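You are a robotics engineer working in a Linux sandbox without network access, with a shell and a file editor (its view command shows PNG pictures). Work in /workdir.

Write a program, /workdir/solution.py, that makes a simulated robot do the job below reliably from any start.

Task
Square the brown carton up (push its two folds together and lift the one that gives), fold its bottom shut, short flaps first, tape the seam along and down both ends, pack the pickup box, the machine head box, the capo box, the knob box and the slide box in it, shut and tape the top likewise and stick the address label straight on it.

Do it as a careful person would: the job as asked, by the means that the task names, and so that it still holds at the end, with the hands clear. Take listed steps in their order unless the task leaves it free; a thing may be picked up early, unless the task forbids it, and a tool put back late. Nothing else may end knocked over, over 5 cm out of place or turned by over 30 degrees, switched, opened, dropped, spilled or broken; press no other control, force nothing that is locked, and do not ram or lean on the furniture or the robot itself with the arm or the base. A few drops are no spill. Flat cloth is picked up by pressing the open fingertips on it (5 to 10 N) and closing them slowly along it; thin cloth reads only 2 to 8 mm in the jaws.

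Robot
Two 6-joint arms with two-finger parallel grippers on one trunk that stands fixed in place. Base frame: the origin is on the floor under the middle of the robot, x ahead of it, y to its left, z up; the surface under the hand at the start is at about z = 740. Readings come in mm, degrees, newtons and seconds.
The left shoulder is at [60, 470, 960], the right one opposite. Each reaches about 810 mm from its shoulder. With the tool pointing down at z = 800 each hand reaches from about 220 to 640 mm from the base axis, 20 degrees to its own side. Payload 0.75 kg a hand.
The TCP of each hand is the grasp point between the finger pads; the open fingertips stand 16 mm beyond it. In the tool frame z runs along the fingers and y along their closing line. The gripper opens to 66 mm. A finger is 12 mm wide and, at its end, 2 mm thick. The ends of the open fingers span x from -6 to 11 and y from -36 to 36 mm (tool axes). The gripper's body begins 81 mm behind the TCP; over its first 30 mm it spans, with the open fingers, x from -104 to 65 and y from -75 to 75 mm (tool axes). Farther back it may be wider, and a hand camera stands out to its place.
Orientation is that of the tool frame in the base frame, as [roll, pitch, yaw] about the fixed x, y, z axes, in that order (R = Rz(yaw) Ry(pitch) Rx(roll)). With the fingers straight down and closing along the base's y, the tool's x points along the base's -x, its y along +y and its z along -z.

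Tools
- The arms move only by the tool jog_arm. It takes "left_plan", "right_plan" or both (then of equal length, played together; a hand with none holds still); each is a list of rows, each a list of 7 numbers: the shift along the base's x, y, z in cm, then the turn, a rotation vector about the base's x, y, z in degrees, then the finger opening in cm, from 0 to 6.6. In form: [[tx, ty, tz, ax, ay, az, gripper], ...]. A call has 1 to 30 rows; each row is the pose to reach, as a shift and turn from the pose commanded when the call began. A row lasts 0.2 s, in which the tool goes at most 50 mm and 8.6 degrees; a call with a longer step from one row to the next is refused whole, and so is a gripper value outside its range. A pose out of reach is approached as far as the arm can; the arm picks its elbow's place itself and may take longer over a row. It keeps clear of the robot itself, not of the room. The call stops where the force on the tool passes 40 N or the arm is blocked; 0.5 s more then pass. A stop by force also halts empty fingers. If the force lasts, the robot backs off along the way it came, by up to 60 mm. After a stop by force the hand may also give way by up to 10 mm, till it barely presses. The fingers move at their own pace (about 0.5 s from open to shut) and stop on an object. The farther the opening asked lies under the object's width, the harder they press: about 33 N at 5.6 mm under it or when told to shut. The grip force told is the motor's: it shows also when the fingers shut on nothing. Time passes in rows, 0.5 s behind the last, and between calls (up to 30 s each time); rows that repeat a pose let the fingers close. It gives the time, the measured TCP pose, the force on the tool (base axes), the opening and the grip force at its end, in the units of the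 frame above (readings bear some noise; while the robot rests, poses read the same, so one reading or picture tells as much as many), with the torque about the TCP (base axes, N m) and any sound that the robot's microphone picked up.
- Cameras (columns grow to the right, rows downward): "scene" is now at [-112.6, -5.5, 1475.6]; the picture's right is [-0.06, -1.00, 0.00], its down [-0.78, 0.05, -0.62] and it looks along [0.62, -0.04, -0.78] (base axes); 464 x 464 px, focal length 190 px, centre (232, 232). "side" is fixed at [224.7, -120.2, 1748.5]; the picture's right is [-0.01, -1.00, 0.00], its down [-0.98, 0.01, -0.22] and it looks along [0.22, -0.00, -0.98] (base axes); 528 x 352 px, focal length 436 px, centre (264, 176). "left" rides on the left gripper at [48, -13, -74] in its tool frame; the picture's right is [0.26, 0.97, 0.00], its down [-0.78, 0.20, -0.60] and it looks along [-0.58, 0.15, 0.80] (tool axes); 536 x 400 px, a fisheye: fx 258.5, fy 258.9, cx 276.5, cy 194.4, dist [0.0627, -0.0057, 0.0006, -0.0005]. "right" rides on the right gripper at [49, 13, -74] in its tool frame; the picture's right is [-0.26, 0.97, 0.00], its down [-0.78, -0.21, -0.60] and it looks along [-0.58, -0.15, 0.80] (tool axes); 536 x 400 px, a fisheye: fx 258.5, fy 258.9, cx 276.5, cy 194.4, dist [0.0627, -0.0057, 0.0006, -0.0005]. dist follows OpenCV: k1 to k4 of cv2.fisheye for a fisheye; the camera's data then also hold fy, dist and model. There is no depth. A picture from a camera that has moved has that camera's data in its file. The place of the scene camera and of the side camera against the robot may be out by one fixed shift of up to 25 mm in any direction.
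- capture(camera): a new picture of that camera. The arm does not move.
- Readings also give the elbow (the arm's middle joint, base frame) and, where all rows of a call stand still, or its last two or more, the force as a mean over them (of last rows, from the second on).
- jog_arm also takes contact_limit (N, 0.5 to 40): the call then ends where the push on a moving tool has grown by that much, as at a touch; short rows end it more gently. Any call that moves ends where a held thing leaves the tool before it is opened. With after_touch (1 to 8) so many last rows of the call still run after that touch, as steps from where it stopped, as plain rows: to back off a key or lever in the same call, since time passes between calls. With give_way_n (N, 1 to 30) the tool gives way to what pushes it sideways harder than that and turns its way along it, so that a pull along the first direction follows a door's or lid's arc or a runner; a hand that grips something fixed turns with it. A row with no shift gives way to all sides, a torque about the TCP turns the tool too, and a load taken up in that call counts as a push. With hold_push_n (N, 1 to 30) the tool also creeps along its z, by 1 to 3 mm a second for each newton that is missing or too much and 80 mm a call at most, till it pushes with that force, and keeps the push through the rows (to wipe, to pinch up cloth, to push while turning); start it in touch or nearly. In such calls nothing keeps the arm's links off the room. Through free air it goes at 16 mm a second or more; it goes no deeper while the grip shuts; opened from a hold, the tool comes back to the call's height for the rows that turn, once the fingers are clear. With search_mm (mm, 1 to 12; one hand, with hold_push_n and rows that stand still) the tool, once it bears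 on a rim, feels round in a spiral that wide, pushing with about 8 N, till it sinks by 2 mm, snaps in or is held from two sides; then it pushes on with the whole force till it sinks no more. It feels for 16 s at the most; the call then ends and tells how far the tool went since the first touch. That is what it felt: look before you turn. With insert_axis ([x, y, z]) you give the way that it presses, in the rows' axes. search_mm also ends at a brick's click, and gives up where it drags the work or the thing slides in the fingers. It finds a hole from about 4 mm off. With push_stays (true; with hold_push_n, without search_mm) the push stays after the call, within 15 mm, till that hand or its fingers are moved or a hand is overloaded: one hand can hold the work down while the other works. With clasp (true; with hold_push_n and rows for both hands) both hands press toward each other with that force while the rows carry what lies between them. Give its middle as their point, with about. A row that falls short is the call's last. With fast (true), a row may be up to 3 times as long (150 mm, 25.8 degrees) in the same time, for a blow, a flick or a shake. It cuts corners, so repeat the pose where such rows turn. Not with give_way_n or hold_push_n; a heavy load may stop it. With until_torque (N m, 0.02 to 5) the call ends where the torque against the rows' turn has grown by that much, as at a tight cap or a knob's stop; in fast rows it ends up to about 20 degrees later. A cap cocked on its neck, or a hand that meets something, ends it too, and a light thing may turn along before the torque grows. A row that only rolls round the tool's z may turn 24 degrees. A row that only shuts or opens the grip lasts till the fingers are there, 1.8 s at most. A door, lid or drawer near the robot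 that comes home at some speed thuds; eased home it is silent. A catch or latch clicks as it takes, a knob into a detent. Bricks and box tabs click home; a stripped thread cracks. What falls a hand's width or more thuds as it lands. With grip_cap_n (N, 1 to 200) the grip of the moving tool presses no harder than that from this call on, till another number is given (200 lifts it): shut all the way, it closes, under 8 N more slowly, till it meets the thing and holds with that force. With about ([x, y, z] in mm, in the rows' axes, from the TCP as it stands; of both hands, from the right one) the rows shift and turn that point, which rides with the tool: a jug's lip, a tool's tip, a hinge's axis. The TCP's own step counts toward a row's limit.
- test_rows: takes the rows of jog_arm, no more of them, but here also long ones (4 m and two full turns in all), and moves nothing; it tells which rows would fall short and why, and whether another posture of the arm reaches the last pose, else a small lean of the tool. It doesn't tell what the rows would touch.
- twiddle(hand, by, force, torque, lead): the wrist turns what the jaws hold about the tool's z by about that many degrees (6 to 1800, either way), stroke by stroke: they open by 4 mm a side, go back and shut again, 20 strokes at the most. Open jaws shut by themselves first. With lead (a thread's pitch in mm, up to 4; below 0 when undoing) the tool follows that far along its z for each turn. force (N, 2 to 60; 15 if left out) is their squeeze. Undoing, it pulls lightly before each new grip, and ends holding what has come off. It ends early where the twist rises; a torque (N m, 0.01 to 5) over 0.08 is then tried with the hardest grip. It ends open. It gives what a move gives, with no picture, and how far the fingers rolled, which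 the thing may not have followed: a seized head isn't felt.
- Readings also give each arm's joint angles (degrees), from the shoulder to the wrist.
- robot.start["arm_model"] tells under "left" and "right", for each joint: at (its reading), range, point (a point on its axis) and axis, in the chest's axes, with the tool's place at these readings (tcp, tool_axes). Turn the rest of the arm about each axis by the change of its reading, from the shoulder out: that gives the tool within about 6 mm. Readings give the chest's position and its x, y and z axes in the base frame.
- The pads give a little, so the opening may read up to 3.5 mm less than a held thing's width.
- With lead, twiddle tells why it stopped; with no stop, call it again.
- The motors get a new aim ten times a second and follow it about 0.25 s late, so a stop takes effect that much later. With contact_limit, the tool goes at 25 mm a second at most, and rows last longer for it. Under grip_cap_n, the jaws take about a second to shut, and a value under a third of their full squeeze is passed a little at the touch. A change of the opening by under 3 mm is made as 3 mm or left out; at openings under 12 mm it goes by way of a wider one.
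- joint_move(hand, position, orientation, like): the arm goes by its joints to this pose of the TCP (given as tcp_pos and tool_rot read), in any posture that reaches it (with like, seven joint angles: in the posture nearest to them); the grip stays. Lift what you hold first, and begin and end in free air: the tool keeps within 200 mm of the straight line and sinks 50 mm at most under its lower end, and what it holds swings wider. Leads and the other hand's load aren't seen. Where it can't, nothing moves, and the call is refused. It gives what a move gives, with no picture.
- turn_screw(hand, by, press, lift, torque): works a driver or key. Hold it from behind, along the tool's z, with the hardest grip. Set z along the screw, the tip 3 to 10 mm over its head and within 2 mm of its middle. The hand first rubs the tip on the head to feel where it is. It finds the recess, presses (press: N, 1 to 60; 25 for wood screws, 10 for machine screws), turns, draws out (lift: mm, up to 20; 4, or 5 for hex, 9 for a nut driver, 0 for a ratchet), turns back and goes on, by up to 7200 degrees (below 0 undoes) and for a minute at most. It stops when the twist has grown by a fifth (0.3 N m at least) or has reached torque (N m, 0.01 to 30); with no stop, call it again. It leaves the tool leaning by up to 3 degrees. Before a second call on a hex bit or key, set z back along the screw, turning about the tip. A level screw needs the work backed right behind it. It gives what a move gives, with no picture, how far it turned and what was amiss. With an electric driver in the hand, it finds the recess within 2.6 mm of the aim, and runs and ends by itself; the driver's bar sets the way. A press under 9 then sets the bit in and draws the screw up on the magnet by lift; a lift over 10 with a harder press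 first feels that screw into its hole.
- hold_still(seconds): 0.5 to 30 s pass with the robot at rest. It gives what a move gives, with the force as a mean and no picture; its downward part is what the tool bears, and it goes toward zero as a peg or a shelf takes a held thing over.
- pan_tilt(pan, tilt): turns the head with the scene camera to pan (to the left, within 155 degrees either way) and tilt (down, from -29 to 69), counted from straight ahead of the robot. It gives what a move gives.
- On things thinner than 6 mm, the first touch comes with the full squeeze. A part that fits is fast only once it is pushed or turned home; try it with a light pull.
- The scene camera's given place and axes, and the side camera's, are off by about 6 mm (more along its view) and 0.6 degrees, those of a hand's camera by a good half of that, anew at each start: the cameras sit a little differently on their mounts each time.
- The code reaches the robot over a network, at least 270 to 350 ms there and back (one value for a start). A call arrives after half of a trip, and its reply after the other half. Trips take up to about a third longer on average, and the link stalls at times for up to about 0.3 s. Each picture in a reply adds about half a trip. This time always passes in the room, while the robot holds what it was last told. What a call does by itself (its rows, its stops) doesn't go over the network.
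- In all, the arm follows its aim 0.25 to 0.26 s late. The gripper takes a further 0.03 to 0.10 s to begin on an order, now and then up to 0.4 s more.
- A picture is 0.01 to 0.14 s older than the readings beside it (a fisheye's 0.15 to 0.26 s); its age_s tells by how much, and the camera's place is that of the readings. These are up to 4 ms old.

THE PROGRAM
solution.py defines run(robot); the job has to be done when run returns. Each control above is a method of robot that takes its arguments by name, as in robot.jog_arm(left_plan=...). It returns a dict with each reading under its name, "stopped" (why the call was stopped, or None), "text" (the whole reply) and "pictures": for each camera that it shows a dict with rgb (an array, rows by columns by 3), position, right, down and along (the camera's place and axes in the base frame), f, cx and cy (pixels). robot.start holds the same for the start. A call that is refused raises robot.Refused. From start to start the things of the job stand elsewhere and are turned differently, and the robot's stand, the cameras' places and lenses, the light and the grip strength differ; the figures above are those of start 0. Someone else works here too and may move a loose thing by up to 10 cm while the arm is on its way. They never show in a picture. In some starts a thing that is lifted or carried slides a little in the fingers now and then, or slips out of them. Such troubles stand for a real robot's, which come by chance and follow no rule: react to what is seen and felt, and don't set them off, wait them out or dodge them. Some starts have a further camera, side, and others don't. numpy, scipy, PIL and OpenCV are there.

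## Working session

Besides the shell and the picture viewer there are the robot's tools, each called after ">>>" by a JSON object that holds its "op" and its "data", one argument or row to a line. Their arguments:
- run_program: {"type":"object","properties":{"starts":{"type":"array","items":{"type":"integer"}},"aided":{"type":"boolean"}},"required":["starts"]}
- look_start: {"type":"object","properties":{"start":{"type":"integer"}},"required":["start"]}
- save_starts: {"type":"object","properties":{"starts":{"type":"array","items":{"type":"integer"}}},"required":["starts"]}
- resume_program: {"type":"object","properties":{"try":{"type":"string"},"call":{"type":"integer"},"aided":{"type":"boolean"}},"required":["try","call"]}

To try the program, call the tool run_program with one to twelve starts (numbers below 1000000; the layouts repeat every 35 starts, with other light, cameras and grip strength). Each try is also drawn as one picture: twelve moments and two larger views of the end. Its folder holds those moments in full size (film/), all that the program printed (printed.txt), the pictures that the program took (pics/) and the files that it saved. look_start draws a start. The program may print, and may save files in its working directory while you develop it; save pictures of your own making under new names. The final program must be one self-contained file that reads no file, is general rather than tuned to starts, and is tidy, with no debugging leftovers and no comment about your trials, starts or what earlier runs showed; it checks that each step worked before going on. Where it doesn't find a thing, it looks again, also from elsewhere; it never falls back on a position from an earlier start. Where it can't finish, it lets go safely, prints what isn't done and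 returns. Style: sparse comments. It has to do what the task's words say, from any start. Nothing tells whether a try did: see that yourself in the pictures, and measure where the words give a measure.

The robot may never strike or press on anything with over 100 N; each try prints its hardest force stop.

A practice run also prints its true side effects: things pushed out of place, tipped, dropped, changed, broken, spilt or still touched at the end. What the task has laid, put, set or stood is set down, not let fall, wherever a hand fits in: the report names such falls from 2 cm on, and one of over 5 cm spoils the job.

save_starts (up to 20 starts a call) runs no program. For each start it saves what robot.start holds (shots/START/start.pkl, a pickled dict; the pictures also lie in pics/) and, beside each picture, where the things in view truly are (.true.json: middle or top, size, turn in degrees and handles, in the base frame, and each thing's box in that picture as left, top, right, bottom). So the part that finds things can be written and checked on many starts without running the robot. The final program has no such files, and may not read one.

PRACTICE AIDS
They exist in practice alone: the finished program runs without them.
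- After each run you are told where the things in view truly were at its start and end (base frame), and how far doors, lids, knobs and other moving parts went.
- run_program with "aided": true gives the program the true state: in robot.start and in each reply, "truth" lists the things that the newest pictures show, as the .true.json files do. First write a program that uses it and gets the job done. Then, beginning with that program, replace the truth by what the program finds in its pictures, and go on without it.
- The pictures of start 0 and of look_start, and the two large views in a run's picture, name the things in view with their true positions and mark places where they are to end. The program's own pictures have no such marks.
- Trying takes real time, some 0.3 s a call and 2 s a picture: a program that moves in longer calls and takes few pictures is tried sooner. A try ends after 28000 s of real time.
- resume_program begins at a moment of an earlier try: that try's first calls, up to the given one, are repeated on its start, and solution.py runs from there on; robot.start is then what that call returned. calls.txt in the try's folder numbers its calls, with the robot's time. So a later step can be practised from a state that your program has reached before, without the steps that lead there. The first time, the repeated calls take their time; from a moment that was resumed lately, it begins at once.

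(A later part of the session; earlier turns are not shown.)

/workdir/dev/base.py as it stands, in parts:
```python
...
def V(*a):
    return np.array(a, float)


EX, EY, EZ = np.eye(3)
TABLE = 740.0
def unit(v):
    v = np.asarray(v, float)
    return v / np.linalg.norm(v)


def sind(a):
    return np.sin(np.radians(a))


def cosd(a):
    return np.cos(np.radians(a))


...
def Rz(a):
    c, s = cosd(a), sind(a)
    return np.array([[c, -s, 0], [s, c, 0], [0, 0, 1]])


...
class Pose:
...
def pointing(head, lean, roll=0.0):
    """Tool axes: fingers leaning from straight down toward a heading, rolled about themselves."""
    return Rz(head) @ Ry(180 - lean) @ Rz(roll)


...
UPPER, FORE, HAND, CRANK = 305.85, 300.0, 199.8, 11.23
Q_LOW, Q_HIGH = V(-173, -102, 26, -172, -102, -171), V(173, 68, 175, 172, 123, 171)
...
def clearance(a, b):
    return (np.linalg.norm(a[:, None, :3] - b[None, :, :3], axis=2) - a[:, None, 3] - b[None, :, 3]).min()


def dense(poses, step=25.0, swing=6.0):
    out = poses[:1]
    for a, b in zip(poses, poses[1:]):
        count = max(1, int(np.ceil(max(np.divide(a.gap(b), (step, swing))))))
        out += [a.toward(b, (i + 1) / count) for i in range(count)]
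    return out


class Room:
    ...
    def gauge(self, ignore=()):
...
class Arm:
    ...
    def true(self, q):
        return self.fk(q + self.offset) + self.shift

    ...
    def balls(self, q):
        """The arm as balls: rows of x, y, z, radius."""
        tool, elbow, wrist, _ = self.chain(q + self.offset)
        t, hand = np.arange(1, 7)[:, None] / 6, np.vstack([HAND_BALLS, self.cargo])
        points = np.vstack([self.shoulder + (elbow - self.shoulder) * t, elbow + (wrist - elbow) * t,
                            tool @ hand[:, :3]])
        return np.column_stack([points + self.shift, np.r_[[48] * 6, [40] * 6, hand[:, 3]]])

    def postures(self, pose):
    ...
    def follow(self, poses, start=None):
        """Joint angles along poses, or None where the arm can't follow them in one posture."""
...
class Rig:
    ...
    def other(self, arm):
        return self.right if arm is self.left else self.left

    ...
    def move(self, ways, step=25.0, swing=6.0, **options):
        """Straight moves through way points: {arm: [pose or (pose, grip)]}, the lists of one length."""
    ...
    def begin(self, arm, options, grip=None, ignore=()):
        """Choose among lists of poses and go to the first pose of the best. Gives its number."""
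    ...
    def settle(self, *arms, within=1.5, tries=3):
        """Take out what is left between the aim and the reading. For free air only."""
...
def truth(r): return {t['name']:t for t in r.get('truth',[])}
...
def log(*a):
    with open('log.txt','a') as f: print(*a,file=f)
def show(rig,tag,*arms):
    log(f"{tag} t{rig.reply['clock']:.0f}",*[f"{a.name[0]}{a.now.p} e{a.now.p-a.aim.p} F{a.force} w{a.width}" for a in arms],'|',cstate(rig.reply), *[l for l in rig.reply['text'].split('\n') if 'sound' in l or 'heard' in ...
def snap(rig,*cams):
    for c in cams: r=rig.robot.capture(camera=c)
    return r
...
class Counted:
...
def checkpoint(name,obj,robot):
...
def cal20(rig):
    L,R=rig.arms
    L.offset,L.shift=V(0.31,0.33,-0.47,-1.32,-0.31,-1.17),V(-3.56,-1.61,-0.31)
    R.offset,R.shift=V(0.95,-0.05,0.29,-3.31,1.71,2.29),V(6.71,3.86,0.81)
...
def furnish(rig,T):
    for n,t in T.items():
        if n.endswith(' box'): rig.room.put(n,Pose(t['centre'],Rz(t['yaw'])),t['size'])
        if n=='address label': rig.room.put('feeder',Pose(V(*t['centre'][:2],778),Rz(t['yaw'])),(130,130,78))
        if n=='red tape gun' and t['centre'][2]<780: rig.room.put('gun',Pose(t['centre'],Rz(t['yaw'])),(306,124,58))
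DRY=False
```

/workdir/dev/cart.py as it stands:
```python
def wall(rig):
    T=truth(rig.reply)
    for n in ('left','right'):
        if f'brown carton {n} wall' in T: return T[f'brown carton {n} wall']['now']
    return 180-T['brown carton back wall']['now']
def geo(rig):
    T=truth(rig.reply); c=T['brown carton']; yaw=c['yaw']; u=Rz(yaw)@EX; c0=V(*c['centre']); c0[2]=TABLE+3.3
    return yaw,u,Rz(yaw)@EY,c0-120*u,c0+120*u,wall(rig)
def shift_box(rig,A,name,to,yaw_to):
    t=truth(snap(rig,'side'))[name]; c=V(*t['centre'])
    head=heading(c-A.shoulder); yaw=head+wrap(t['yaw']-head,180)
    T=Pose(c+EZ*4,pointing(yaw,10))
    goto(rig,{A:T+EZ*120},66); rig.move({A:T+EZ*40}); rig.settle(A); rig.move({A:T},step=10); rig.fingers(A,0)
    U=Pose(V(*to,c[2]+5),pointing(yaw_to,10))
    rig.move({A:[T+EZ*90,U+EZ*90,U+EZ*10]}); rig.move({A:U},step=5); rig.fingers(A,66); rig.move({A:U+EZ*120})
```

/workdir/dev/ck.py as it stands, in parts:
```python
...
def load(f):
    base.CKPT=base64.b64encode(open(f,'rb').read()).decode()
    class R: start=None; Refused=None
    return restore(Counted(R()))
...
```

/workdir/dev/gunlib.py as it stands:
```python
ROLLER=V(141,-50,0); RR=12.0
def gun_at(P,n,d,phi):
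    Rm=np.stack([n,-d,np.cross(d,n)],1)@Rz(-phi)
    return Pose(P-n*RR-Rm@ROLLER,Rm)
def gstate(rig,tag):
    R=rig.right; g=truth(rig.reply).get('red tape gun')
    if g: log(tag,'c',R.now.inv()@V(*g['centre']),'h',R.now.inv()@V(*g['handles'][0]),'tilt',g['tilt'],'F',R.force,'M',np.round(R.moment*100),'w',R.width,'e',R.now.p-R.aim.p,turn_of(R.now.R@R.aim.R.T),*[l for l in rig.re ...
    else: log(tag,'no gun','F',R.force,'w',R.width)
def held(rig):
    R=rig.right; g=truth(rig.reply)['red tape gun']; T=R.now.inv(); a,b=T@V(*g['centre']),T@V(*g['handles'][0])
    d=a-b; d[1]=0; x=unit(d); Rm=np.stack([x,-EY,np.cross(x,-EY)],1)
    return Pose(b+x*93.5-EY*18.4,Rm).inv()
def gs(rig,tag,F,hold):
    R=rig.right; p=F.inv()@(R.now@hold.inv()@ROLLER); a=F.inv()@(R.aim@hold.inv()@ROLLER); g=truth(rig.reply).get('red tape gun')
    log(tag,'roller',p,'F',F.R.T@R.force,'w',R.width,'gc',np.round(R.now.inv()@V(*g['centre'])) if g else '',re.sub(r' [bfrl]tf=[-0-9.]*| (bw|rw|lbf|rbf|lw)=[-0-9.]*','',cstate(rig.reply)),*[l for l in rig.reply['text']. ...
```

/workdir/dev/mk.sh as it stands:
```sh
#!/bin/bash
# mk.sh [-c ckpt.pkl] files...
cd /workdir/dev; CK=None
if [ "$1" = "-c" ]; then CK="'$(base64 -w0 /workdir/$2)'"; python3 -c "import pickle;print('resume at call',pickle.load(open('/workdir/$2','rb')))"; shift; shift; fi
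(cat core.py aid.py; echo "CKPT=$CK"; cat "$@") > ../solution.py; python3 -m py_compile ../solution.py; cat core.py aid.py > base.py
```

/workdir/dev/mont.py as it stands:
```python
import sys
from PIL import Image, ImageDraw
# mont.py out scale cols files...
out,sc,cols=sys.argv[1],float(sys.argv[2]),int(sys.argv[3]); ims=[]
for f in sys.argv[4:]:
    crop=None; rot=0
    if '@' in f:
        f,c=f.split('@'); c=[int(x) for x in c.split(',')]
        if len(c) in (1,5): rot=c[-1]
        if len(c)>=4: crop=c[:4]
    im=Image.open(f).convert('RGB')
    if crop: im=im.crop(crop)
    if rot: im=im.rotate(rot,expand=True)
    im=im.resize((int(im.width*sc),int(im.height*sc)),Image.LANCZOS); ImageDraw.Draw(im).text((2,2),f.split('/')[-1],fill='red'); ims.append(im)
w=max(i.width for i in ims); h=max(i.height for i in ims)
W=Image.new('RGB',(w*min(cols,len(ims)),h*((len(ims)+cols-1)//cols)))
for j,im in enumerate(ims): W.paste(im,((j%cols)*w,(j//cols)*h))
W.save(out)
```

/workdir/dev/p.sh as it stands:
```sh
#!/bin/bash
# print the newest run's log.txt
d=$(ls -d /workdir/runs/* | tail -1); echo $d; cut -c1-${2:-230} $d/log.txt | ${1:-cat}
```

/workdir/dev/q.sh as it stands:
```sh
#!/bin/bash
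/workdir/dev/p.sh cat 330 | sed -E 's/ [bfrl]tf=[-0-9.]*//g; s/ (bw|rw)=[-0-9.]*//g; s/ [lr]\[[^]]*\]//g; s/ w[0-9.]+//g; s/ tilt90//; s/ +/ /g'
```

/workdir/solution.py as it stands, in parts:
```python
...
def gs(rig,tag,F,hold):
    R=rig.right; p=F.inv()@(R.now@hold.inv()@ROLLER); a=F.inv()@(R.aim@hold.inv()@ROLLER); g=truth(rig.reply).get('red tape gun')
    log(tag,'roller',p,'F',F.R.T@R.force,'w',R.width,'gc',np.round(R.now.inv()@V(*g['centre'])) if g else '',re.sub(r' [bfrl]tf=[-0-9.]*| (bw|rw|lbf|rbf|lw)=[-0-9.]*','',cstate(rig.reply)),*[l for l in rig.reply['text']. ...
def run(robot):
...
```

```bash
cd /workdir; for r in 007 008 010; do echo == $r; f=$(ls runs/${r}_*/log.txt 2>/dev/null || ls runs/${r}_*/printed.txt); sed -E 's/ [bfrl][tb]f=[-0-9.]*//g; s/ (bw|rw)=[-0-9.]*//g; s/ w[0-9.]+//g; s/  */ /g' $f | cut -c1-200 | head -14; done; sed -n '/^def run/,$p' runs/007_*/solution.py | cut -c1-200
```

```text
== 007
over t5 l[402.6 29.9 879.3] e[0. 1. 7.] F[-0.7 -0.5 1.5] r[ 546.6 -413.4 880.7] e[ 0.5 -0.6 7.6] F[-5.2 0.1 0.8] | C[449, -114, 742] yaw-72 tilt0 lw=2 
low t7 l[403.8 29.7 780.2] e[1.2 0.8 7.9] F[-2.6 2.2 1.4] r[ 545.6 -413.3 781.6] e[-0.5 -0.5 8.5] F[-4.2 1.6 2.9] | C[449, -114, 742] yaw-72 tilt0 lw=2 
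settled t10 l[401.8 29.3 771.8] e[-0.8 0.4 -0.5] F[-2.1 3.1 0.9] r[ 546.1 -413.5 773.6] e[ 0. -0.7 0.5] F[0. 2.5 4. ] | C[449, -114, 742] yaw-72 tilt0 lw=2 
z12 t11 l[401. 29.2 764.2] e[-1.6 0.3 -0.1] F[-1.9 3. 2. ] r[ 548.3 -413.8 772.7] e[ 2.2 -1. 7.6] F[-8.6 2. 12.9] | C[449, -114, 742] yaw-72 tilt0 lw=2 
z8 t12 l[401.1 28.6 761.8] e[-1.5 -0.3 1.5] F[-4.4 6. 5.6] r[ 551.2 -414.2 772. ] e[ 5.1 -1.4 10.9] F[-6.2 0.9 12.4] | C[449, -114, 742] yaw-72 tilt0 lw=2 
z4 t13 l[402.1 27.3 761.9] e[-0.5 -1.6 5.6] F[-6.2 8.8 12. ] r[ 552.9 -414.2 771.5] e[ 6.8 -1.4 14.4] F[-9.8 0.2 16.2] | C[449, -114, 742] yaw-72 tilt0 lw=2 
z0 t14 l[402.8 26.4 761.9] e[ 0.2 -2.5 9.6] F[-9. 14. 17.7] r[ 554.3 -414.1 770.7] e[ 8.2 -1.3 17.6] F[-10.7 1.4 18.7] | C[449, -114, 742] yaw-72 tilt0 lw=2 
z-4 t15 l[403. 26.2 761.7] e[ 0.4 -2.7 13.4] F[-13. 19.2 24.2] r[ 555.8 -414.1 770.3] e[ 9.7 -1.3 21.2] F[-11.5 0.8 20.7] | C[449, -114, 742] yaw-72 tilt0 lw=2 
STOP stopped in row 3 (left hand): the force on the tool passed its limit at 40 N (the readings are from after the stop); the commanded pose is now the measured one []
in t17 l[406. 21.3 762.3] e[ 0.2 0.3 -0.3] F[-2.9 6.9 10.8] r[ 556.5 -412.4 774.9] e[-0. 0.6 -0. ] F[-5.7 -0.8 0.9] | C[449, -114, 742] yaw-72 tilt0 lw=2 
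push t20 l[410.9 9.4 761.8] e[0.6 4.2 7.5] F[-2.5 3.8 4.4] r[ 547.6 -397.4 763. ] e[ 12.3 -17.9 7.9] F[ 5.6 -10.4 13.2] | C[450, -116, 742] yaw-72 tilt0 lw=2 
th4 t21 l[411. 9.1 761.8] e[0.7 3.9 7.5] F[-5.6 9. 6.7] r[ 540.6 -396.1 763.3] e[ 6.1 -18.9 -1. ] F[ 8.6 -10.7 5.4] | C[450, -115, 742] yaw-71 tilt0 lw=2 
th8 t22 l[411. 9. 761.8] e[0.7 3.8 7.5] F[-7.9 12.7 13. ] r[ 535.3 -396.9 764.2] e[ 1.1 -20.8 -11.2] F[ 7.4 -11.3 -0.1] | C[450, -116, 742] yaw-71 tilt0 lw=2 
th14 t25 l[411. 8.9 761.8] e[0.7 3.7 7.5] F[-7.7 12.7 12.4] r[ 532.8 -397. 776. ] e[ -0.4 -23.9 -15.8] F[ 8. -12.6 -2.4] | C[449, -116, 746] yaw-72 tilt2 lw=2 
== 008
low t7 l[402.6 30.1 767.6] e[ 0.4 0.2 -3.7] F[-3.2 2.6 1.6] r[ 540. -399.3 771.7] e[-1.9 0.5 -3.3] F[0.3 1.1 1.3] | C[449, -114, 742] yaw-72 tilt0 lw=2 
down t11 l[402.2 29.6 760.9] e[-0. -0.3 1.6] F[-2.2 3.9 2.4] r[ 544.5 -400.1 762.2] e[ 2.6 -0.3 2.2] F[-7.6 -0.6 6. ] | C[449, -114, 742] yaw-72 tilt0 lw=2 
push t13 l[411.3 10.7 761. ] e[2. 2.7 1.7] F[-8. 16.9 10.7] r[ 540.3 -389.7 762.1] e[ 6.2 -13.7 2.1] F[ 10.2 -10.6 -2. ] | C[452, -114, 742] yaw-73 tilt0 lw=2 
40 t17 l[411.6 10.1 761.2] e[2.3 2.1 1.9] F[-10.7 22.7 16.6] r[ 532.8 -376.6 864.2] e[ 10.2 -36.2 6.3] F[ 6. -18.5 1.5] | C[451, -113, 772] yaw-73 tilt15 lw=2 
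STOP stopped in row 9 (right hand): the arm was blocked (hand on something outside); the commanded pose is now the measured one []
90 t20 l[411.4 10.4 761.2] e[2.1 2.4 1.9] F[-0.9 2.7 3.2] r[ 535.7 -380.9 877.2] e[-0. 0.5 -0.5] F[-1.8 -0.6 -0.9] | C[451, -111, 777] yaw-73 tilt17 lw=2 
STOP stopped in row 13 (right hand): the arm was blocked (hand on something outside); the commanded pose is now the measured one []
back80 t23 r[ 535.5 -371.5 904.4] e[ 0.1 -0.2 0.2] F[ 0.2 -0.6 -0.3] | C[452, -107, 785] yaw-73 tilt21 lw=2 
STOP stopped in row 11 (right hand): the arm was blocked (hand on something outside); the commanded pose is now the measured one []
back70 t26 r[ 533.7 -373.7 896.6] e[ 0.6 -0.3 0.5] F[ 4.6 -3.4 0.7] | C[451, -108, 783] yaw-73 tilt20 lw=2 
back60 t29 r[ 533.4 -372.4 890.9] e[ 19.9 -59.8 22.7] F[ 4.1 -30. 9.4] | C[451, -107, 782] yaw-73 tilt19 lw=2 
back50 t30 r[ 534.7 -375.4 876.2] e[ 15.2 -44.5 21.5] F[ 3.8 -25.9 7.9] | C[451, -108, 777] yaw-73 tilt17 lw=2 
back40 t32 r[ 537.6 -379.1 859. ] e[ 13. -32.3 20.9] F[ 4. -20.3 6.8] | C[452, -109, 772] yaw-73 tilt15 lw=2 
back30 t33 r[ 539.1 -384.1 836.9] e[ 10.3 -24.5 18.1] F[ 2.9 -13.6 3.7] | C[452, -110, 766] yaw-73 tilt12 lw=2 
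== 010
STOP out of reach ["left hand out of reach, approached as far as the arm can: row 28 (row 28: the arm can't take that pose from this posture; short by 12.0 mm and 4.0 degrees)"]
low t9 l[401.7 26.8 775.5] e[-1.2 -1.1 2.4] F[-3.8 3.6 0.7] r[ 546.3 -405.9 777.1] e[2.2 0.8 1.3] F[-4.3 0.9 1.3] | C[449, -114, 742] yaw-72 tilt0 lw=2 
down t11 l[403.7 27.3 756.4] e[ 0.8 -0.6 3.3] F[-5.8 7.8 9.6] r[ 543.1 -406.5 759.8] e[-1. 0.2 1. ] F[-2.3 -1. 6.3] | C[449, -114, 742] yaw-72 tilt0 lw=2 
push t14 l[415.2 10.5 756.8] e[5.2 4.5 3.7] F[-8.7 16.5 11. ] r[ 538.2 -388.2 760.2] e[ 4.3 -12.9 1.4] F[ 8.3 -8.7 -0.6] | C[450, -115, 742] yaw-72 tilt0 lw=2 
th4 t15 r[ 536.1 -388.7 769.1] e[ 4.5 -20.4 2.2] F[ 8. -10.3 -2.8] | C[450, -116, 744] yaw-72 tilt1 lw=2 
th8 t16 r[ 535.4 -388. 779.4] e[ 4.1 -20.8 1.4] F[ 7.8 -11.8 -2.8] | C[450, -116, 748] yaw-72 tilt3 lw=2 
th12 t17 r[ 534.2 -387.2 790.8] e[ 3.5 -21.9 1.8] F[ 4.2 -13.5 -1.7] | C[450, -116, 751] yaw-72 tilt4 lw=2 
th16 t18 r[ 534.6 -386. 802. ] e[ 4.8 -23.2 2.1] F[ 2.7 -12.6 -1.1] | C[450, -115, 754] yaw-72 tilt6 lw=2 
th20 t20 r[ 535.4 -383.8 813.5] e[ 6.6 -24.3 3. ] F[ 5.9 -12.7 -0.3] | C[450, -115, 758] yaw-72 tilt8 lw=2 
th24 t21 r[ 535. -381.5 825.5] e[ 7.5 -26. 4.7] F[ 2.7 -13.4 -0.4] | C[450, -114, 761] yaw-72 tilt9 lw=2 
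th28 t22 r[ 534.8 -378.8 836.2] e[ 8.8 -27.9 5.3] F[ 3.8 -15.5 -0.6] | C[450, -114, 764] yaw-72 tilt11 lw=2 
th32 t23 r[ 533.9 -376.2 847.3] e[ 9.7 -30.7 6.8] F[ 4.2 -17.2 0.4] | C[450, -113, 768] yaw-72 tilt13 lw=2 
th36 t24 r[ 533.5 -373.4 857. ] e[ 11.2 -33.8 7.2] F[ 3.2 -18.3 1.6] | C[450, -112, 771] yaw-72 tilt14 lw=2 
STOP stopped in row 12 (right hand): the arm was blocked; the commanded pose is now the measured one []
def run(robot):
    rig=Rig(robot); L,R=rig.arms
    c=truth(robot.start)['brown carton']; yaw=c['yaw']; u=Rz(yaw)@EX; c0=V(*c['centre']); c0[2]=TABLE
    A,B,C=c0-120*u,c0+120*u,c0+280*u
    def tip(p,Rm): return Pose(p-Rm[:,2]*16,Rm)
    RL=pointing(yaw,40); RR=pointing(yaw+180,35)
    goto(rig,{L:tip(A-20*u+EZ*120,RL),R:tip(C+25*u+EZ*120,RR)})
    show(rig,'over',L,R)
    rig.move({L:tip(A-20*u+EZ*20,RL),R:tip(C+25*u+EZ*20,RR)}); show(rig,'low',L,R)
    rig.settle(L,R); show(rig,'settled',L,R)
    for z in (12,8,4,0,-4):
        rig.move({L:tip(A-20*u+EZ*z,RL),R:tip(C+25*u+EZ*z,RR)}); show(rig,f'z{z}',L,R)
    snap(rig,'left','right','side')
    rig.move({L:tip(A-5*u+EZ*2,RL),R:tip(C+5*u+EZ*2,RR)},step=8); show(rig,'in',L,R)
    rig.move({L:tip(A+5*u+EZ*2,RL),R:tip(C-10*u+EZ*2,RR)},step=5); show(rig,'push',L,R)
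    for th in (4,8,14,20,30,45,60,75,90):
        p=B+160*(cosd(th)*u+sind(th)*EZ)-12*u
        rig.move({R:tip(p,RR)},step=8); show(rig,f'th{th}',L,R)
        if th in (8,45,90): snap(rig,'side','scene')
    rig.move({R:R.aim+60*u,L:L.aim+(-20*u+20*EZ)},step=8); show(rig,'released',L,R)
    for i in range(2): rig.take(robot.hold_still(seconds=3)); show(rig,'wait')
    snap(rig,'side','scene')
```

```bash
cd /workdir; for r in 021 024; do echo == $r; sed -n '/^def run/,$p' runs/${r}_*/solution.py | cut -c1-220;  sed -E 's/ [bfrl]tf=[-0-9.]*//g; s/ (bw|rw)=[-0-9.]*//g; s/ w[0-9.]+//g; s/ [lr]\[[^]]*\]//g; s/  */ /g' runs/${r}_*/log.txt | cut -c1-170 | head -24; done
```

```text
== 021
def run(robot):
    robot=Counted(robot); rig=restore(robot); L,R=rig.arms; cal20(rig)
    rig.move({R:R.aim+Rz(-70)@EX*50},step=5); show(rig,'rest')
    yaw,u,v,A,B,th0=geo(rig)
    def corner(th,deep,lean=None):
        C=B+163*(cosd(th)*u+sind(th)*EZ); lean=min(55,90-th*0.5) if lean is None else lean
        Rm=pointing(yaw+180,lean,90); return tip(C+Rm[:,2]*deep,Rm)
    rig.move({R:[R.aim+EZ*60,(corner(th0,-30),45),corner(th0,15)]}); show(rig,'cradle',L,R)
    for th in (50,60,70,80,90): rig.move({R:corner(th,24)+(-EZ*(th-50)*0.2)},step=6); show(rig,f'th{th}',R)
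    rig.move({L:L.aim+(-u*30+EZ*60)}); goto(rig,{L:Pose(V(350,350,1000),pointing(-20,20))}); show(rig,'left off',R)
    snap(rig,'side')
    checkpoint('b',rig,robot)
    now=90
    for top in (120,140,160):
        yaw,u,v,A,B,th0=geo(rig)
        deep=lambda th: 22/np.tan(np.radians(th/2))+10
        rig.move({R:[corner(th,deep(th)) for th in np.arange(now,top+1,10)]},step=6); show(rig,f'top{top}',R)
        rig.move({R:[corner(th,deep(th)-12) for th in np.arange(top,top-71,-10)]},step=8); show(rig,f'  back',R)
        rig.move({R:corner(top-70,-30)}); show(rig,f'  off')
        rig.take(robot.hold_still(seconds=10)); show(rig,f'  wait')
        now=round(geo(rig)[5]/10)*10
        checkpoint(f't{top}',rig,robot)
rest t143 | C[449, -75, 742] yaw-70 tilt0 fbf=0.3 lbf=0 lw=37.8 rbf=-0.8 
cradle t147 e[-0.6 0. -5.6] F[0.5 1.2 1.9] e[-2.4 0.5 -3.1] F[ 1.5 -0.2 0.5] | C[449, -75, 742] yaw-70 tilt0 bbf=0 lbf=0 lw=37.8 rbf=-0.8 
th50 t150 e[ 0.6 -0.1 1.7] F[ 6.3 -1.3 -1.9] | C[448, -74, 742] yaw-70 tilt0 lbf=0 lw=44.1 rbf=-0.8 
th60 t151 e[ 1.5 -1.6 1.4] F[ 6.8 -1. -2.3] | C[449, -75, 742] yaw-70 tilt0 lbf=0 lw=55.3 rbf=-0.8 
th70 t153 e[ 1.3 -1.9 1.5] F[ 6. -0.5 -1.5] | C[449, -76, 742] yaw-70 tilt0 lbf=0 lw=67.8 rbf=-0.8 
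th80 t156 e[ 3.1 -3.2 6.5] F[ 6.6 -1.7 1.9] | C[449, -76, 742] yaw-70 tilt0 lbf=0 lw=79.1 rbf=-0.7 
th90 t157 e[ 3.5 -2. 11. ] F[ 4.9 -1.6 4.4] | C[450, -77, 742] yaw-70 tilt0 lbf=0 lw=91.4 rbf=-0.7 
left off t164 e[ 3.1 -1.3 11.1] F[ 2.8 -1.2 2.5] | C[450, -77, 742] yaw-70 tilt0 bbf=0 fbf=0.3 rbf=-0.7 
CHECKPOINT b 79
== 024
def run(robot):
    robot=Counted(robot); rig=restore(robot); L,R=rig.arms
    rig.move({R:R.aim+(-EZ*9+Rz(-70)@EX*5)},step=4); snap(rig,'side','left'); show(rig,'firm',R)
    yaw,u,v,A,B,th0=geo(rig)
    H=A-52*v+EZ*75
    RF=pointing(yaw+55,68,0)
    def fl(a,r=55,off=7): return tip(H+r*(-v*cosd(a)+u*sind(a))+off*(-u*cosd(a)-v*sind(a)),RF)
    pre=fl(-25)+(-u*30+EZ*120)
    q=start_for(L,[pre,fl(-25),fl(0),fl(45),fl(90),fl(135)]); log(q)
    rig.swing({L:q}); rig.move({L:[fl(-25)+(-u*20),fl(-15)]}); snap(rig,'left')
    now=-15
    for top in (45,90,115,135):
        rig.move({L:[fl(a) for a in np.linspace(now,top,8)]},step=8); show(rig,f'flap{top}',L,R)
        if top>=90: snap(rig,'left'); checkpoint(f'f{top}',rig,robot)
        now=max(top-85,-10)
        rig.move({L:[fl(a) for a in np.linspace(top,now,8)]},step=8); show(rig,f'  back{now}')
    snap(rig,'left','side')
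    checkpoint('c',rig,robot)
    rig.move({R:R.aim+(u*12+EZ*6)},step=4); show(rig,'ease',R)
    rig.move({R:R.aim+(u*20+EZ*10)},step=4); show(rig,'ease',R)
    rig.move({R:R.aim+(u*40+EZ*20)},step=4); show(rig,'off',R); snap(rig,'left')
firm t166 e[ 2.5 4.8 18.4] F[-3.5 -2.4 17.4] | C[450, -77, 742] yaw-70 tilt0 bbf=0 fbf=0.3 lbf=0 lw=92.2 rbf=-0.7 
[ 82.4 17. 117.3 92.9 -58.8 -49.5]
flap45 t179 e[-4.4 -0.2 -2.1] F[-4.5 7.5 1.9] e[ 3.9 3.1 18.3] F[-3.5 -3.3 18.7] | C[450, -77, 742] yaw-70 tilt0 bbf=0 fbf=0.3 lbf=36.6 lw=91.5 rbf=-0.7 
 back-10 t181 | C[450, -77, 742] yaw-70 tilt0 bbf=0 fbf=0.3 lbf=15.6 lw=91.5 rbf=-0.7 
flap90 t185 e[-6.5 -4.7 -0.6] F[-4.4 4.1 1.9] e[ 4.2 3.1 18.5] F[-1. -1.8 17.1] | C[451, -76, 742] yaw-70 tilt0 bbf=0 fbf=0.3 lbf=74.5 lw=91.4 rbf=-0.7 
CHECKPOINT f90 89
 back5 t189 | C[452, -76, 742] yaw-70 tilt0 bbf=0 fbf=0.3 lbf=37.4 lw=91.4 rbf=-0.7 
flap115 t193 e[-7.7 -4.8 -1.6] F[-2.3 -6.4 -4.2] e[ 5.3 2.8 18.4] F[ 0.7 -1.5 16.7] | C[454, -74, 742] yaw-72 tilt0 bbf=-0.4 fbf=0.3 lbf=90.5 lw=90.8 rbf=-0.7 
CHECKPOINT f115 92
 back30 t197 | C[455, -74, 742] yaw-72 tilt0 bbf=-0.5 fbf=0.3 lbf=46.8 lw=90.7 rbf=-0.7 
flap135 t201 e[-7.9 -4.9 -1. ] F[-1.1 -6.8 -3.9] e[ 6.3 2.3 18.5] F[ 1.6 -0.7 17. ] | C[461, -72, 742] yaw-75 tilt0 bbf=-0.7 fbf=0.3 lbf=95.7 lw=90.3 rbf=-0.7 
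CHECKPOINT f135 95
 back50 t205 | C[461, -71, 742] yaw-75 tilt0 bbf=-1 fbf=0.3 lbf=51.7 lw=90.2 rbf=-0.7 
CHECKPOINT c 98
STOP stopped in row 4 (right hand): the held thing left the tool; the commanded pose is now the measured one []
ease t209 e[ 3.4 3.4 13.9] F[2.8 2.8 5.1] | C[460, -73, 742] yaw-76 tilt0 bbf=-1 fbf=-0.1 lbf=51.7 lw=86.8 rbf=-0.7 
ease t211 e[ 3.6 1.1 13. ] F[ 0.6 0.4 -2. ] | C[460, -78, 742] yaw-76 tilt1 bbf=-1 fbf=-1.8 lbf=51.6 lw=85.6 rbf=-0.7 
off t214 e[ 3.5 1.4 14. ] F[-0.2 0.7 -2.1] | C[460, -78, 742] yaw-76 tilt1 bbf=-1 fbf=-1.8 lbf=51.6 lw=85.6 rbf=-0.7 
```

```bash
cd /workdir/dev; cat > e33.py <<'E'
def rests(p,Rm,w):
    """pose with the lowest edge of the fingertips at height p[2] and their foremost edge over p"""
    c=np.array([[x,y,16] for x in (-6,6) for y in (-w/2-2,w/2+2)])@Rm.T
    d=unit(Rm[:,2]*V(1,1,0)); low=c[c[:,2]<c[:,2].min()+12]
    return Pose(p-EZ*c[:,2].min()-d*(low@d).max(),Rm)
TRIALS=[(45,90,0,49,0,66),(45,90,0,55,0,66),(55,90,0,42,0,66),(35,90,0,49,0,66)]
def run(robot):
    robot=Counted(robot); rig=Rig(robot); L,R=rig.arms; cal20(rig); furnish(rig,truth(robot.start))
    c=truth(robot.start)['brown carton']; yaw=c['yaw']; u=Rz(yaw)@EX; c0=V(*c['centre']); c0[2]=TABLE
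    first=True
    for ll,lr,lw,rl,rr,rw in TRIALS:
        c=truth(rig.reply).get('brown carton',c); c0=V(*c['centre']); c0[2]=TABLE; u=Rz(c['yaw'])@EX
        A,B,C=c0-122*u,c0+122*u,c0+286*u
        PL=lambda s,z: rests(A+u*s+EZ*z,pointing(yaw,ll,lr),lw); PR=lambda s,z: rests(C-u*s+EZ*z,pointing(yaw+180,rl,rr),rw)
        if first:
            rig.begin(L,[[PL(-14,70),PL(-14,10)]],lw,('capo box',)); rig.begin(R,[[PR(-14,70),PR(-14,10)]],rw); first=False; checkpoint('a',rig,robot)
        rig.move({L:(PL(-14,14),lw),R:(PR(-14,14),rw)},step=12); rig.settle(L,R)
        rig.move({L:PL(-14,-4),R:PR(-14,-4)},step=4); log('TRIAL',ll,lr,lw,rl,rr,rw); show(rig,'down',L,R)
        rig.move({L:PL(8,-4),R:PR(8,-4)},step=4); show(rig,'touch',L,R); snap(rig,'left','right')
        for s,z in ((22,-2),(22,14),(22,26),(34,26),(44,26)):
            if rig.move({L:PL(14,-3),R:PR(s,z)},step=4): return
            show(rig,f's{s} z{z}',L,R)
            if not DRY and wall(rig)>8: break
        else:
            rig.move({R:PR(22,4)},step=5); rig.move({L:PL(-14,3),R:PR(-14,6)},step=6); rig.move({L:PL(-14,24),R:PR(-14,24)},step=8); snap(rig,'scene')
            continue
        snap(rig,'scene','right'); checkpoint('open',rig,robot)
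        for th in (30,45,60,75,90):
            P=rests(B+164*(cosd(th)*u+sind(th)*EZ)-EZ*6-14*u,pointing(yaw+180,rl,rr),rw)
            if rig.move({L:PL(6,-4),R:P},step=8): return
            show(rig,f'th{th}',L,R)
        snap(rig,'scene','right'); checkpoint('up',rig,robot)
        return
E
./mk.sh cart.py flap.py gunlib.py e33.py; python3 dry.py | tail -3; cat > q.sh <<'E'
#!/bin/bash
/workdir/dev/p.sh cat 400 | sed -E 's/ [bfrl]tf=[-0-9.]*//g; s/ (bw|rw)=[-0-9.]*//g; s/ w[0-9.]+//g; s/ tilt90//; s/ +/ /g; s/\[ /[/g' | if [ -z "$1" ]; then sed -E 's/ [lr]\[[^]]*\]//g'; else cat; fi
E
```

```text
Traceback (most recent call last):
  File "/workdir/dev/dry.py", line 48, in <module>
    m=Mock(); M['run'](m); print('dry ok, clock',round(m.last['clock']))
              ~~~~~~~~^^^
  File "/workdir/solution.py", line 680, in run
    rig.begin(L,[[PL(-14,70),PL(-14,10)]],lw,('capo box',)); rig.begin(R,[[PR(-14,70),PR(-14,10)]],rw); first=False; checkpoint('a',rig,robot)
    ~~~~~~~~~^^^^^^^^^^^^^^^^^^^^^^^^^^^^^^^^^^^^^^^^^^^^^^
  File "/workdir/solution.py", line 430, in begin
    raise Trouble(f"the {arm.name} arm can't work at {np.round(options[0][-1].p)}")
<run_path>.Trouble: the left arm can't work at [403.  27. 763.]
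```

```bash
cd /workdir/dev; cat >> aid.py <<'E'
def why(rig,arm,poses,ignore=()):
    poses=dense(poses)
    if not arm.postures(poses[0]): print('no posture; wrist dist',np.linalg.norm(poses[0].p-poses[0].R[:,2]*HAND-arm.shoulder))
    for first in arm.postures(poses[0]):
        path=arm.follow(poses,first)
        if path is None: print('cannot follow from',first); continue
        Q=np.array(path); gaps={}
        for n in rig.room.blocks:
            if n in ignore: continue
            g=rig.room.gauge([m for m in rig.room.blocks if m!=n]); gaps[n]=round(min(g(arm.balls(q)) for q in path))
        o=rig.other(arm); gaps['arm']=round(min(clearance(arm.balls(q),o.balls(o.q)) for q in path))
        print(Q[0],Q[-1],'slack',round(min((Q-Q_LOW).min(),(Q_HIGH-Q).min())),'jerk',round(np.abs(np.diff(Q,axis=0)).max(initial=0)),{k:g for k,g in gaps.items() if g<25})
E
sed -i 's/^        if first:$/        if first:\n            if DRY: why(rig,L,[PL(-14,70),PL(-14,10)]); why(rig,R,[PR(-14,70),PR(-14,10)])/' e33.py; ./mk.sh cart.py flap.py gunlib.py e33.py; python3 dry.py 2>&1| head -5
```

```text
[ 45.   33.8 101.  -99.3 -18.5  -7.2] [ 45.   42.2 100.  -77.3 -18.6 -30.4] slack 26 jerk 8 {'table': 8, 'machine head box': -6, 'capo box': 0}
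[ -10.8   51.5   67.1   45.2   87.8 -131.6] [ -10.8   58.7   65.5   45.3   83.7 -135.3] slack 9 jerk 3 {'table': 10}
[ -10.8   51.5   67.1 -134.8  -91.3   48.4] [ -10.8   58.7   65.5 -134.7  -87.1   44.7] slack 9 jerk 3 {'table': 10}
Traceback (most recent call last):
  File "/workdir/dev/dry.py", line 48, in <module>
```

```bash
cd /workdir/dev; sed -i "s/lw,('capo box',))/lw,('capo box','machine head box'))/; /if DRY: why/d" e33.py; ./mk.sh cart.py flap.py gunlib.py e33.py; python3 dry.py 2>&1| tail -3
```

```text
dry ok, clock 126
```

>>> {"op": "run_program", "data": {
  "starts": [20],
  "aided": true
}}

```text
start 20: the program ran to its end; ended at 115 s after 76 calls; force stops 2, the hardest at 40 N; side effects: pc carton right is still touched; pc carton right bottom is still touched; pc carton left is still touched; picture: runs/049_start20/film.png
truly, at the start (base frame, mm): brown carton middle [449.0, -114.0, 742.0], turned -72.0 degrees; pickup box middle [465.0, 287.0, 759.0], turned 102.0 degrees; brown carton inside top [407.0, -128.0, 823.0], turned -72.0 degrees; machine head box middle [428.0, 164.0, 756.0], turned 68.0 degrees; capo box middle [327.0, 122.0, 753.0], turned 124.0 degrees; knob box middle [588.0, 58.0, 754.0], turned -26.0 degrees; slide box middle [621.0, -58.0, 756.0], turned -55.0 degrees; address label middle [580.0, 274.0, 815.0], turned -99.0 degrees; brown carton left bottom flap middle [353.0, -104.0, 748.0], turned to 0.0 degrees (shut 90.0, open 0.0); brown carton front bottom flap middle [362.0, -143.0, 742.0], turned to 0.0 degrees (shut 90.0, open 0.0); brown carton left wall middle [436.0, -76.0, 748.0], turned to 2.0 degrees (shut 90.0, open 0.0); brown carton back bottom flap middle [413.0,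 -295.0, 751.0], turned to 0.0 degrees (shut 90.0, open 0.0); brown carton back wall middle [499.0, -266.0, 751.0], turned to 178.0 degrees (shut 90.0, open 0.0); brown carton left top flap middle [519.0, -49.0, 748.0], turned to 0.0 degrees (shut 90.0, open 0.0); brown carton front top flap middle [536.0, -86.0, 742.0], turned to 0.0 degrees (shut 90.0, open 0.0); brown carton back top flap middle [586.0, -237.0, 751.0], turned to 0.0 degrees (shut 90.0, open 0.0)
truly, at the end (base frame, mm): brown carton middle [460.0, -139.0, 743.0], turned -71.0 degrees; pickup box middle [465.0, 287.0, 759.0], turned 102.0 degrees; brown carton inside top [418.0, -154.0, 825.0], turned -71.0 degrees; machine head box middle [440.0, 164.0, 756.0], turned 72.0 degrees; capo box middle [302.0, 136.0, 753.0], turned 142.0 degrees; knob box middle [588.0, 58.0, 754.0], turned -26.0 degrees; slide box middle [621.0, -58.0, 756.0], turned -55.0 degrees; address label middle [580.0, 274.0, 815.0], turned -99.0 degrees; brown carton left wall middle [419.0, -19.0, 826.0], turned to 94.0 degrees (shut 90.0, open 0.0); brown carton right wall middle [498.0, -250.0, 824.0], turned to 94.0 degrees (shut 90.0, open 0.0); brown carton left top flap middle [502.0, 9.0, 826.0], turned to 0.0 degrees (shut 90.0, open 0.0); brown carton right bottom flap middle [416.0, -278.0, 823.0], turned to 0.2 degrees (shut 90.0, open 0.0); brown carton left bottom flap middle [337.0, -48.0, 826.0], turned to 0.0 degrees (shut 90.0, open 0.0); brown carton right top flap middle [581.0, -221.0, 823.0], turned to 0.1 degrees (shut 90.0, open 0.0); brown carton back wall middle [457.0, -130.0, 907.0], turned to 86.0 degrees (shut 90.0, open 0.0); brown carton back bottom flap middle [371.0, -160.0, 907.0], turned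 to 0.0 degrees (shut 90.0, open 0.0)
truly, parts that move: brown carton left bottom flap turns from 90 (shut) to 0 (open) degrees: 0 at the start, 0 to 0 on the way, 0 at the end; brown carton front bottom flap turns from 90 (shut) to 0 (open) degrees: 0 at the start, 0 to 0 on the way, 0 at the end; brown carton left wall turns from 90 (shut) to 0 (open) degrees: 2 at the start, 2 to 94 on the way, 94 at the end; brown carton back bottom flap turns from 90 (shut) to 0 (open) degrees: 0 at the start, 0 to 0 on the way, 0 at the end; brown carton back wall turns from 90 (shut) to 0 (open) degrees: 178 at the start, 86 to 178 on the way, 86 at the end; brown carton left top flap turns from 90 (shut) to 0 (open) degrees: 0 at the start, 0 to 0 on the way, 0 at the end; brown carton front top flap turns from 90 (shut) to 0 (open) degrees: 0 at the start, 0 to 0.1 on the way, 0.1 at the end; brown carton back top flap turns from 90 (shut) to 0 (open) degrees: 0 at the start, 0 to 0 on the way, 0 at the end
```

```bash
cd /workdir; dev/q.sh 1 | sed -E 's/ [bfrl]bf=[-0-9.]*//g; s/ e\[[^]]*\]//g' | head -40
```

```text
/workdir/runs/049_start20
STOP out of reach ["left hand out of reach, approached as far as the arm can: row 7 (row 7: the arm can't take that pose from this posture; short by 21.0 mm and 6.0 degrees)"]
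TRAVEL MISS left out of reach [44.9 34.6 101.3 -107.1 0.9 0.1] [45. 33.8 101. -99.3 -18.5 -7.2]
CHECKPOINT a 5
STOP stopped in row 1 (right hand): the force on the tool passed its limit at 40 N (the readings are from after the stop); the commanded pose is now the measured one []
TRIAL 45 90 0 49 0 66
down t26 l[410.8 17. 777.5] F[-9.3 7.4 19.1] r[561.6 -414.4 780.9] F[-8.9 1.7 21.2] | C[449, -114, 742] yaw-72 tilt0 lw=2 
touch t28 l[412.6 -2.6 765.9] F[-3.8 2.9 6.9] r[558. -396.9 779.2] F[8. -4.2 8.5] | C[449, -114, 742] yaw-72 tilt0 lw=2 
s22 z-2 t30 l[414.8 -5.1 761.3] F[-3.5 3.5 3.1] r[552.6 -385.1 779.3] F[8.4 -3.5 7.1] | C[449, -114, 742] yaw-72 tilt0 lw=2 
s22 z14 t32 l[414.9 -5.3 761. ] F[-2.7 1.9 2.3] r[544.9 -380.9 781.3] F[6.6 -1.1 -1.2] | C[449, -114, 742] yaw-72 tilt0 lw=2 
s22 z26 t34 l[415.1 -5.5 761. ] F[-1.9 3.7 2.2] r[542.6 -380.7 788.8] F[5. -0.5 -2.7] | C[449, -114, 742] yaw-72 tilt0 lw=2 
s34 z26 t35 l[415.2 -5.6 761. ] F[-2.9 1.9 1.7] r[541. -369.1 788.6] F[6.5 -0.8 -2.7] | C[449, -114, 742] yaw-72 tilt0 lw=2 
s44 z26 t36 l[415.3 -5.7 761. ] F[-1.6 2.7 2.1] r[537.9 -360.3 789.9] F[6.5 -0.6 -1.7] | C[449, -114, 742] yaw-72 tilt0 lw=2 
TRIAL 45 90 0 55 0 66
down t48 l[408.8 20.1 770.8] F[0.3 0.6 16.9] r[552.5 -416.6 765. ] F[-8.5 1.8 13.4] | C[449, -114, 742] yaw-72 tilt0 lw=2 
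touch t50 l[411.8 9. 753. ] F[-6.6 9.5 9.1] r[546.7 -400.1 761.7] F[5.2 -1.2 1.2] | C[450, -116, 742] yaw-72 tilt0 lw=2 
s22 z-2 t53 l[415.3 5.5 752.8] F[-7.3 15.8 11.9] r[544.1 -397.9 759. ] F[10. -11.6 -2.3] | C[452, -120, 742] yaw-73 tilt0 lw=2 
s22 z14 t54 l[415.8 5.1 752.8] F[-6.4 11.9 9.8] r[542.2 -397.3 774.2] F[7.2 -9.4 -4.7] | C[452, -121, 745] yaw-74 tilt1 lw=2 
s22 z26 t56 l[415.7 4.9 753. ] F[-5. 11.5 8.5] r[542.8 -396.8 785.6] F[8.8 -8.5 -2. ] | C[452, -121, 748] yaw-74 tilt3 lw=2 
s34 z26 t57 l[415.9 4.8 752.9] F[-7.3 16.1 12.4] r[542.6 -396.8 786.9] F[9.7 -17.9 -2. ] | C[452, -121, 749] yaw-74 tilt3 lw=2 
s44 z26 t59 l[416. 4.7 752.9] F[-8.8 17.8 15.2] r[541.7 -396.5 787.2] F[9.5 -21.1 -0.6] | C[452, -120, 749] yaw-74 tilt3 lw=2 
TRIAL 55 90 0 42 0 66
down t71 l[400.9 44.9 761.5] F[-10.7 12.5 23.9] r[508.9 -405.9 759.2] F[-4. -2.2 5.8] | C[431, -100, 742] yaw-77 tilt0 lw=2 
STOP stopped in row 3 (left hand): the force on the tool passed its limit at 40 N (the readings are from after the stop); the commanded pose is now the measured one []
touch t73 l[402.6 43.2 760.9] F[1.2 -1.3 4.1] r[508.8 -403.8 759.9] F[-0.9 1.4 1.9] | C[431, -100, 742] yaw-77 tilt0 lw=2 
s22 z-2 t76 l[409.2 20.8 762. ] F[-4. 8.8 11.6] r[500.8 -385.6 759.5] F[5.5 -11.1 12.6] | C[431, -100, 742] yaw-77 tilt0 lw=2 
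s22 z14 t78 l[409.1 20.5 762. ] F[-4.2 7.4 12.2] r[491. -376.6 760.2] F[3.7 -1.2 -2.8] | C[425, -91, 742] yaw-75 tilt0 lw=2 
s22 z26 t79 l[409. 20.1 761.8] F[-3.4 7.1 11.3] r[491.9 -376.1 771.6] F[3.8 0.3 -2.8] | C[425, -91, 742] yaw-75 tilt0 lw=2 
s34 z26 t80 l[409.1 19.9 761.8] F[-3.5 8.2 12.3] r[491.2 -365.4 772.6] F[5.2 -0.7 -3. ] | C[424, -89, 742] yaw-74 tilt0 lw=2 
s44 z26 t82 l[409.3 19.8 761.8] F[-4.5 8.5 13.6] r[489. -356.2 772.2] F[4.8 -1.9 -1.2] | C[420, -84, 743] yaw-74 tilt0 lw=2 
TRIAL 35 90 0 49 0 66
down t94 l[405.8 15.7 754.4] F[-4. 5.1 6.6] r[520.8 -431.6 758.3] F[-8.7 -2.3 13.3] | C[442, -125, 742] yaw-76 tilt0 lw=2 
touch t96 l[414.5 0.3 754.5] F[-6. 10.9 10.3] r[519.4 -418.4 759. ] F[4.7 -8. 3.2] | C[442, -126, 742] yaw-76 tilt0 lw=2 
s22 z-2 t98 l[416.7 -4. 754.5] F[-8.5 13.5 10. ] r[517.1 -412.3 759. ] F[7.3 -10.2 -0.4] | C[447, -129, 742] yaw-74 tilt0 lw=2 
s22 z14 t100 l[416.9 -4. 754.6] F[-6.4 14.3 9.7] r[514.3 -412.4 771.1] F[6.8 -10.8 -3.1] | C[447, -129, 742] yaw-74 tilt0 lw=6.3 
s22 z26 t101 l[417. -4.2 754.6] F[-6.5 12.7 8.7] r[513.6 -411.8 782.8] F[5.1 -8.5 -2.6] | C[448, -129, 744] yaw-74 tilt1 lw=7.8 
s34 z26 t102 l[417.1 -4.3 754.5] F[-6.5 14.9 9.8] r[514.6 -409.7 784.1] F[8.1 -16.1 -0.7] | C[448, -129, 742] yaw-74 tilt0 lw=11 
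CHECKPOINT open 69
th30 t106 l[415.8 -0.6 754.7] F[2.9 -1.5 1. ] r[511.1 -393.2 831. ] F[6. -6.1 -0.2] | C[447, -126, 745] yaw-74 tilt1 lw=25.7 
th45 t108 l[415.6 0. 754.5] F[3. -0.9 -0.7] r[508.1 -366.2 864.8] F[6.6 -3.6 -1.7] | C[448, -125, 742] yaw-73 tilt1 lw=43.5 
```

```bash
cd /workdir; d=runs/049_start20/pics; L=($(ls $d/*_left.png)); R=($(ls $d/*_right.png)); python3 dev/mont.py v/a.png 1.6 3 ${L[2]}@150,60,400,260 ${L[4]}@150,60,400,260 ${L[3]}@150,60,400,260 ${R[2]}@130,60,380,260 ${R[4]}@130,60,380,260 ${R[5]}@130,60,380,260; dev/q.sh 1 | sed -E 's/ [bfrl]bf=[-0-9.]*//g; s/ e\[[^]]*\]//g' | tail -4
```

```text
th60 t110 l[415.5 0.3 754.5] F[1.8 -1.5 -1.3] r[502. -334.2 892.3] F[5.7 -4.4 0.5] | C[449, -125, 743] yaw-73 tilt1 lw=58.8 
th75 t112 l[415.2 0.7 754.5] F[1.9 -0.7 -1.6] r[493.5 -294.5 910.9] F[5.1 -3.2 2.6] | C[450, -125, 743] yaw-72 tilt2 lw=75 
th90 t114 l[415.5 1.6 754.4] F[-1.3 3. -0.2] r[488.2 -263.6 914.8] F[6.6 -7.9 3.5] | C[460, -137, 743] yaw-71 tilt1 lw=92.6 
CHECKPOINT up 76
```

View /workdir/v/a.png

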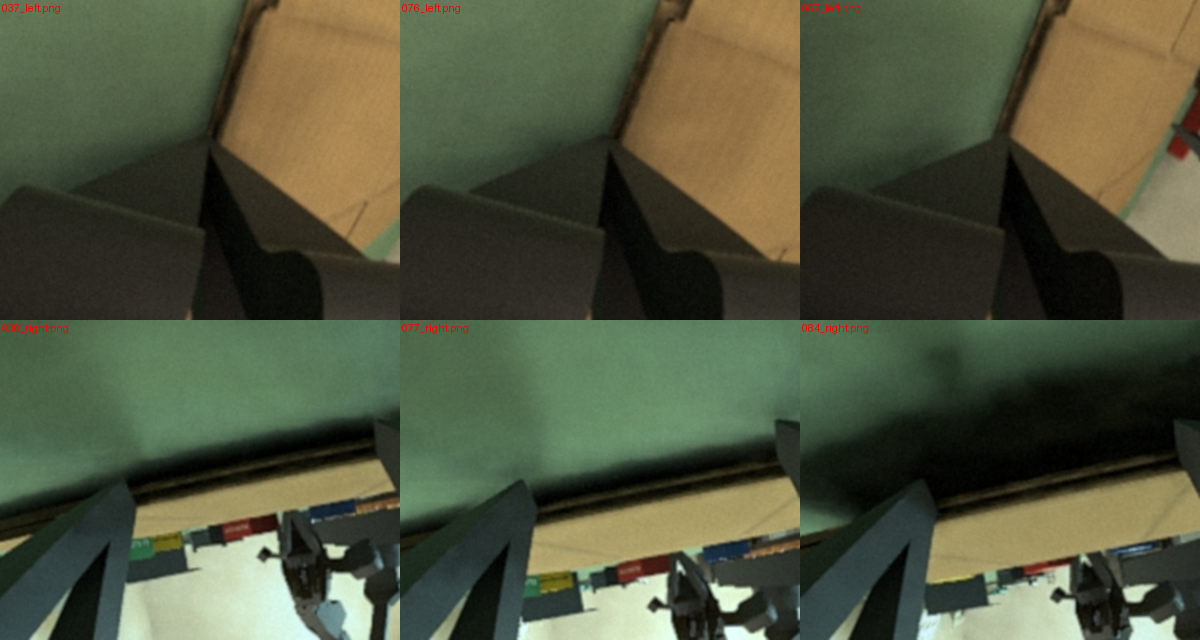

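```bash
cd /workdir; cat > dev/lay.py <<'E'
import json,glob,numpy as np
from PIL import Image,ImageDraw
def things(n):
    T={}
    for f in glob.glob(f'/workdir/shots/{n}/pics/000_*.true.json'):
        for t in json.load(open(f))['things']: T[t['name']]=t
    return T
if __name__=='__main__':
    W,H=210,130; im=Image.new('RGB',(W*7,H*5),'white'); d=ImageDraw.Draw(im); k=0.14
    names=set()
    for n in range(35):
        T=things(n); ox,oy=(n%7)*W,(n//7)*H; names|=set(T)
        P=lambda x,y:(ox+W/2-y*k-10,oy+H-(x-50)*k)
        d.rectangle((ox,oy,ox+W,oy+H),outline='grey'); d.text((ox+2,oy+2),str(n),fill='black')
        def rect(c,yaw,a,b,col,fill=None):
            u=np.array([np.cos(np.radians(yaw)),np.sin(np.radians(yaw))]); v=np.array([-u[1],u[0]])
            d.polygon([P(*(np.array(c[:2])+u*i*a/2+v*j*b/2)) for i,j in((1,1),(1,-1),(-1,-1),(-1,1))],outline=col,fill=fill)
        for s in (470,-470):
            x,y=P(60,s); pts=[P(60+560*np.cos(a),s+560*np.sin(a)) for a in np.radians(np.arange(-80,81,5))]
            d.line([p for p in pts if ox<p[0]<ox+W],fill=(210,210,210))
        for nm,t in T.items():
            if nm=='brown carton':
                u=np.array([np.cos(np.radians(t['yaw'])),np.sin(np.radians(t['yaw']))]); rect(np.array(t['centre'][:2])+82*u,t['yaw'],408,265,'brown',(235,210,170))
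        for nm,t in T.items():
            if nm.endswith(' box'): rect(t['centre'],t['yaw'],*t['size'][:2],'blue','blue')
            if nm=='label feeder': rect(t['centre'],t['yaw'],*t['size'][:2],'black','black')
            if nm=='address label': rect(t['centre'],t['yaw'],*t['size'][:2],'magenta')
            if nm=='red tape gun': rect(t['centre'],t['yaw'],*t['size'][:2],'red'); x,y=P(*t['handles'][0][:2]); d.ellipse((x-2,y-2,x+2,y+2),fill='red')
        x,y=P(400,0); d.line((x-3,y,x+3,y),fill='green'); d.line((x,y-3,x,y+3),fill='green')
    im.save('/workdir/v/a.png'); print(names)
E
python3 dev/lay.py
```

```text
{'pickup box', 'brown carton inside', 'brown carton', 'brown carton front bottom flap', 'brown carton left bottom flap', 'brown carton back bottom flap', 'slide box', 'label feeder', 'brown carton right bottom flap', 'red tape gun', 'brown carton left top flap', 'knob box', 'brown carton left wall', 'carton leaflet', 'address label', 'brown carton front top flap', 'brown carton back top flap', 'brown carton back wall', 'capo box', 'bass neck', 'machine head box', 'machine head'}
```

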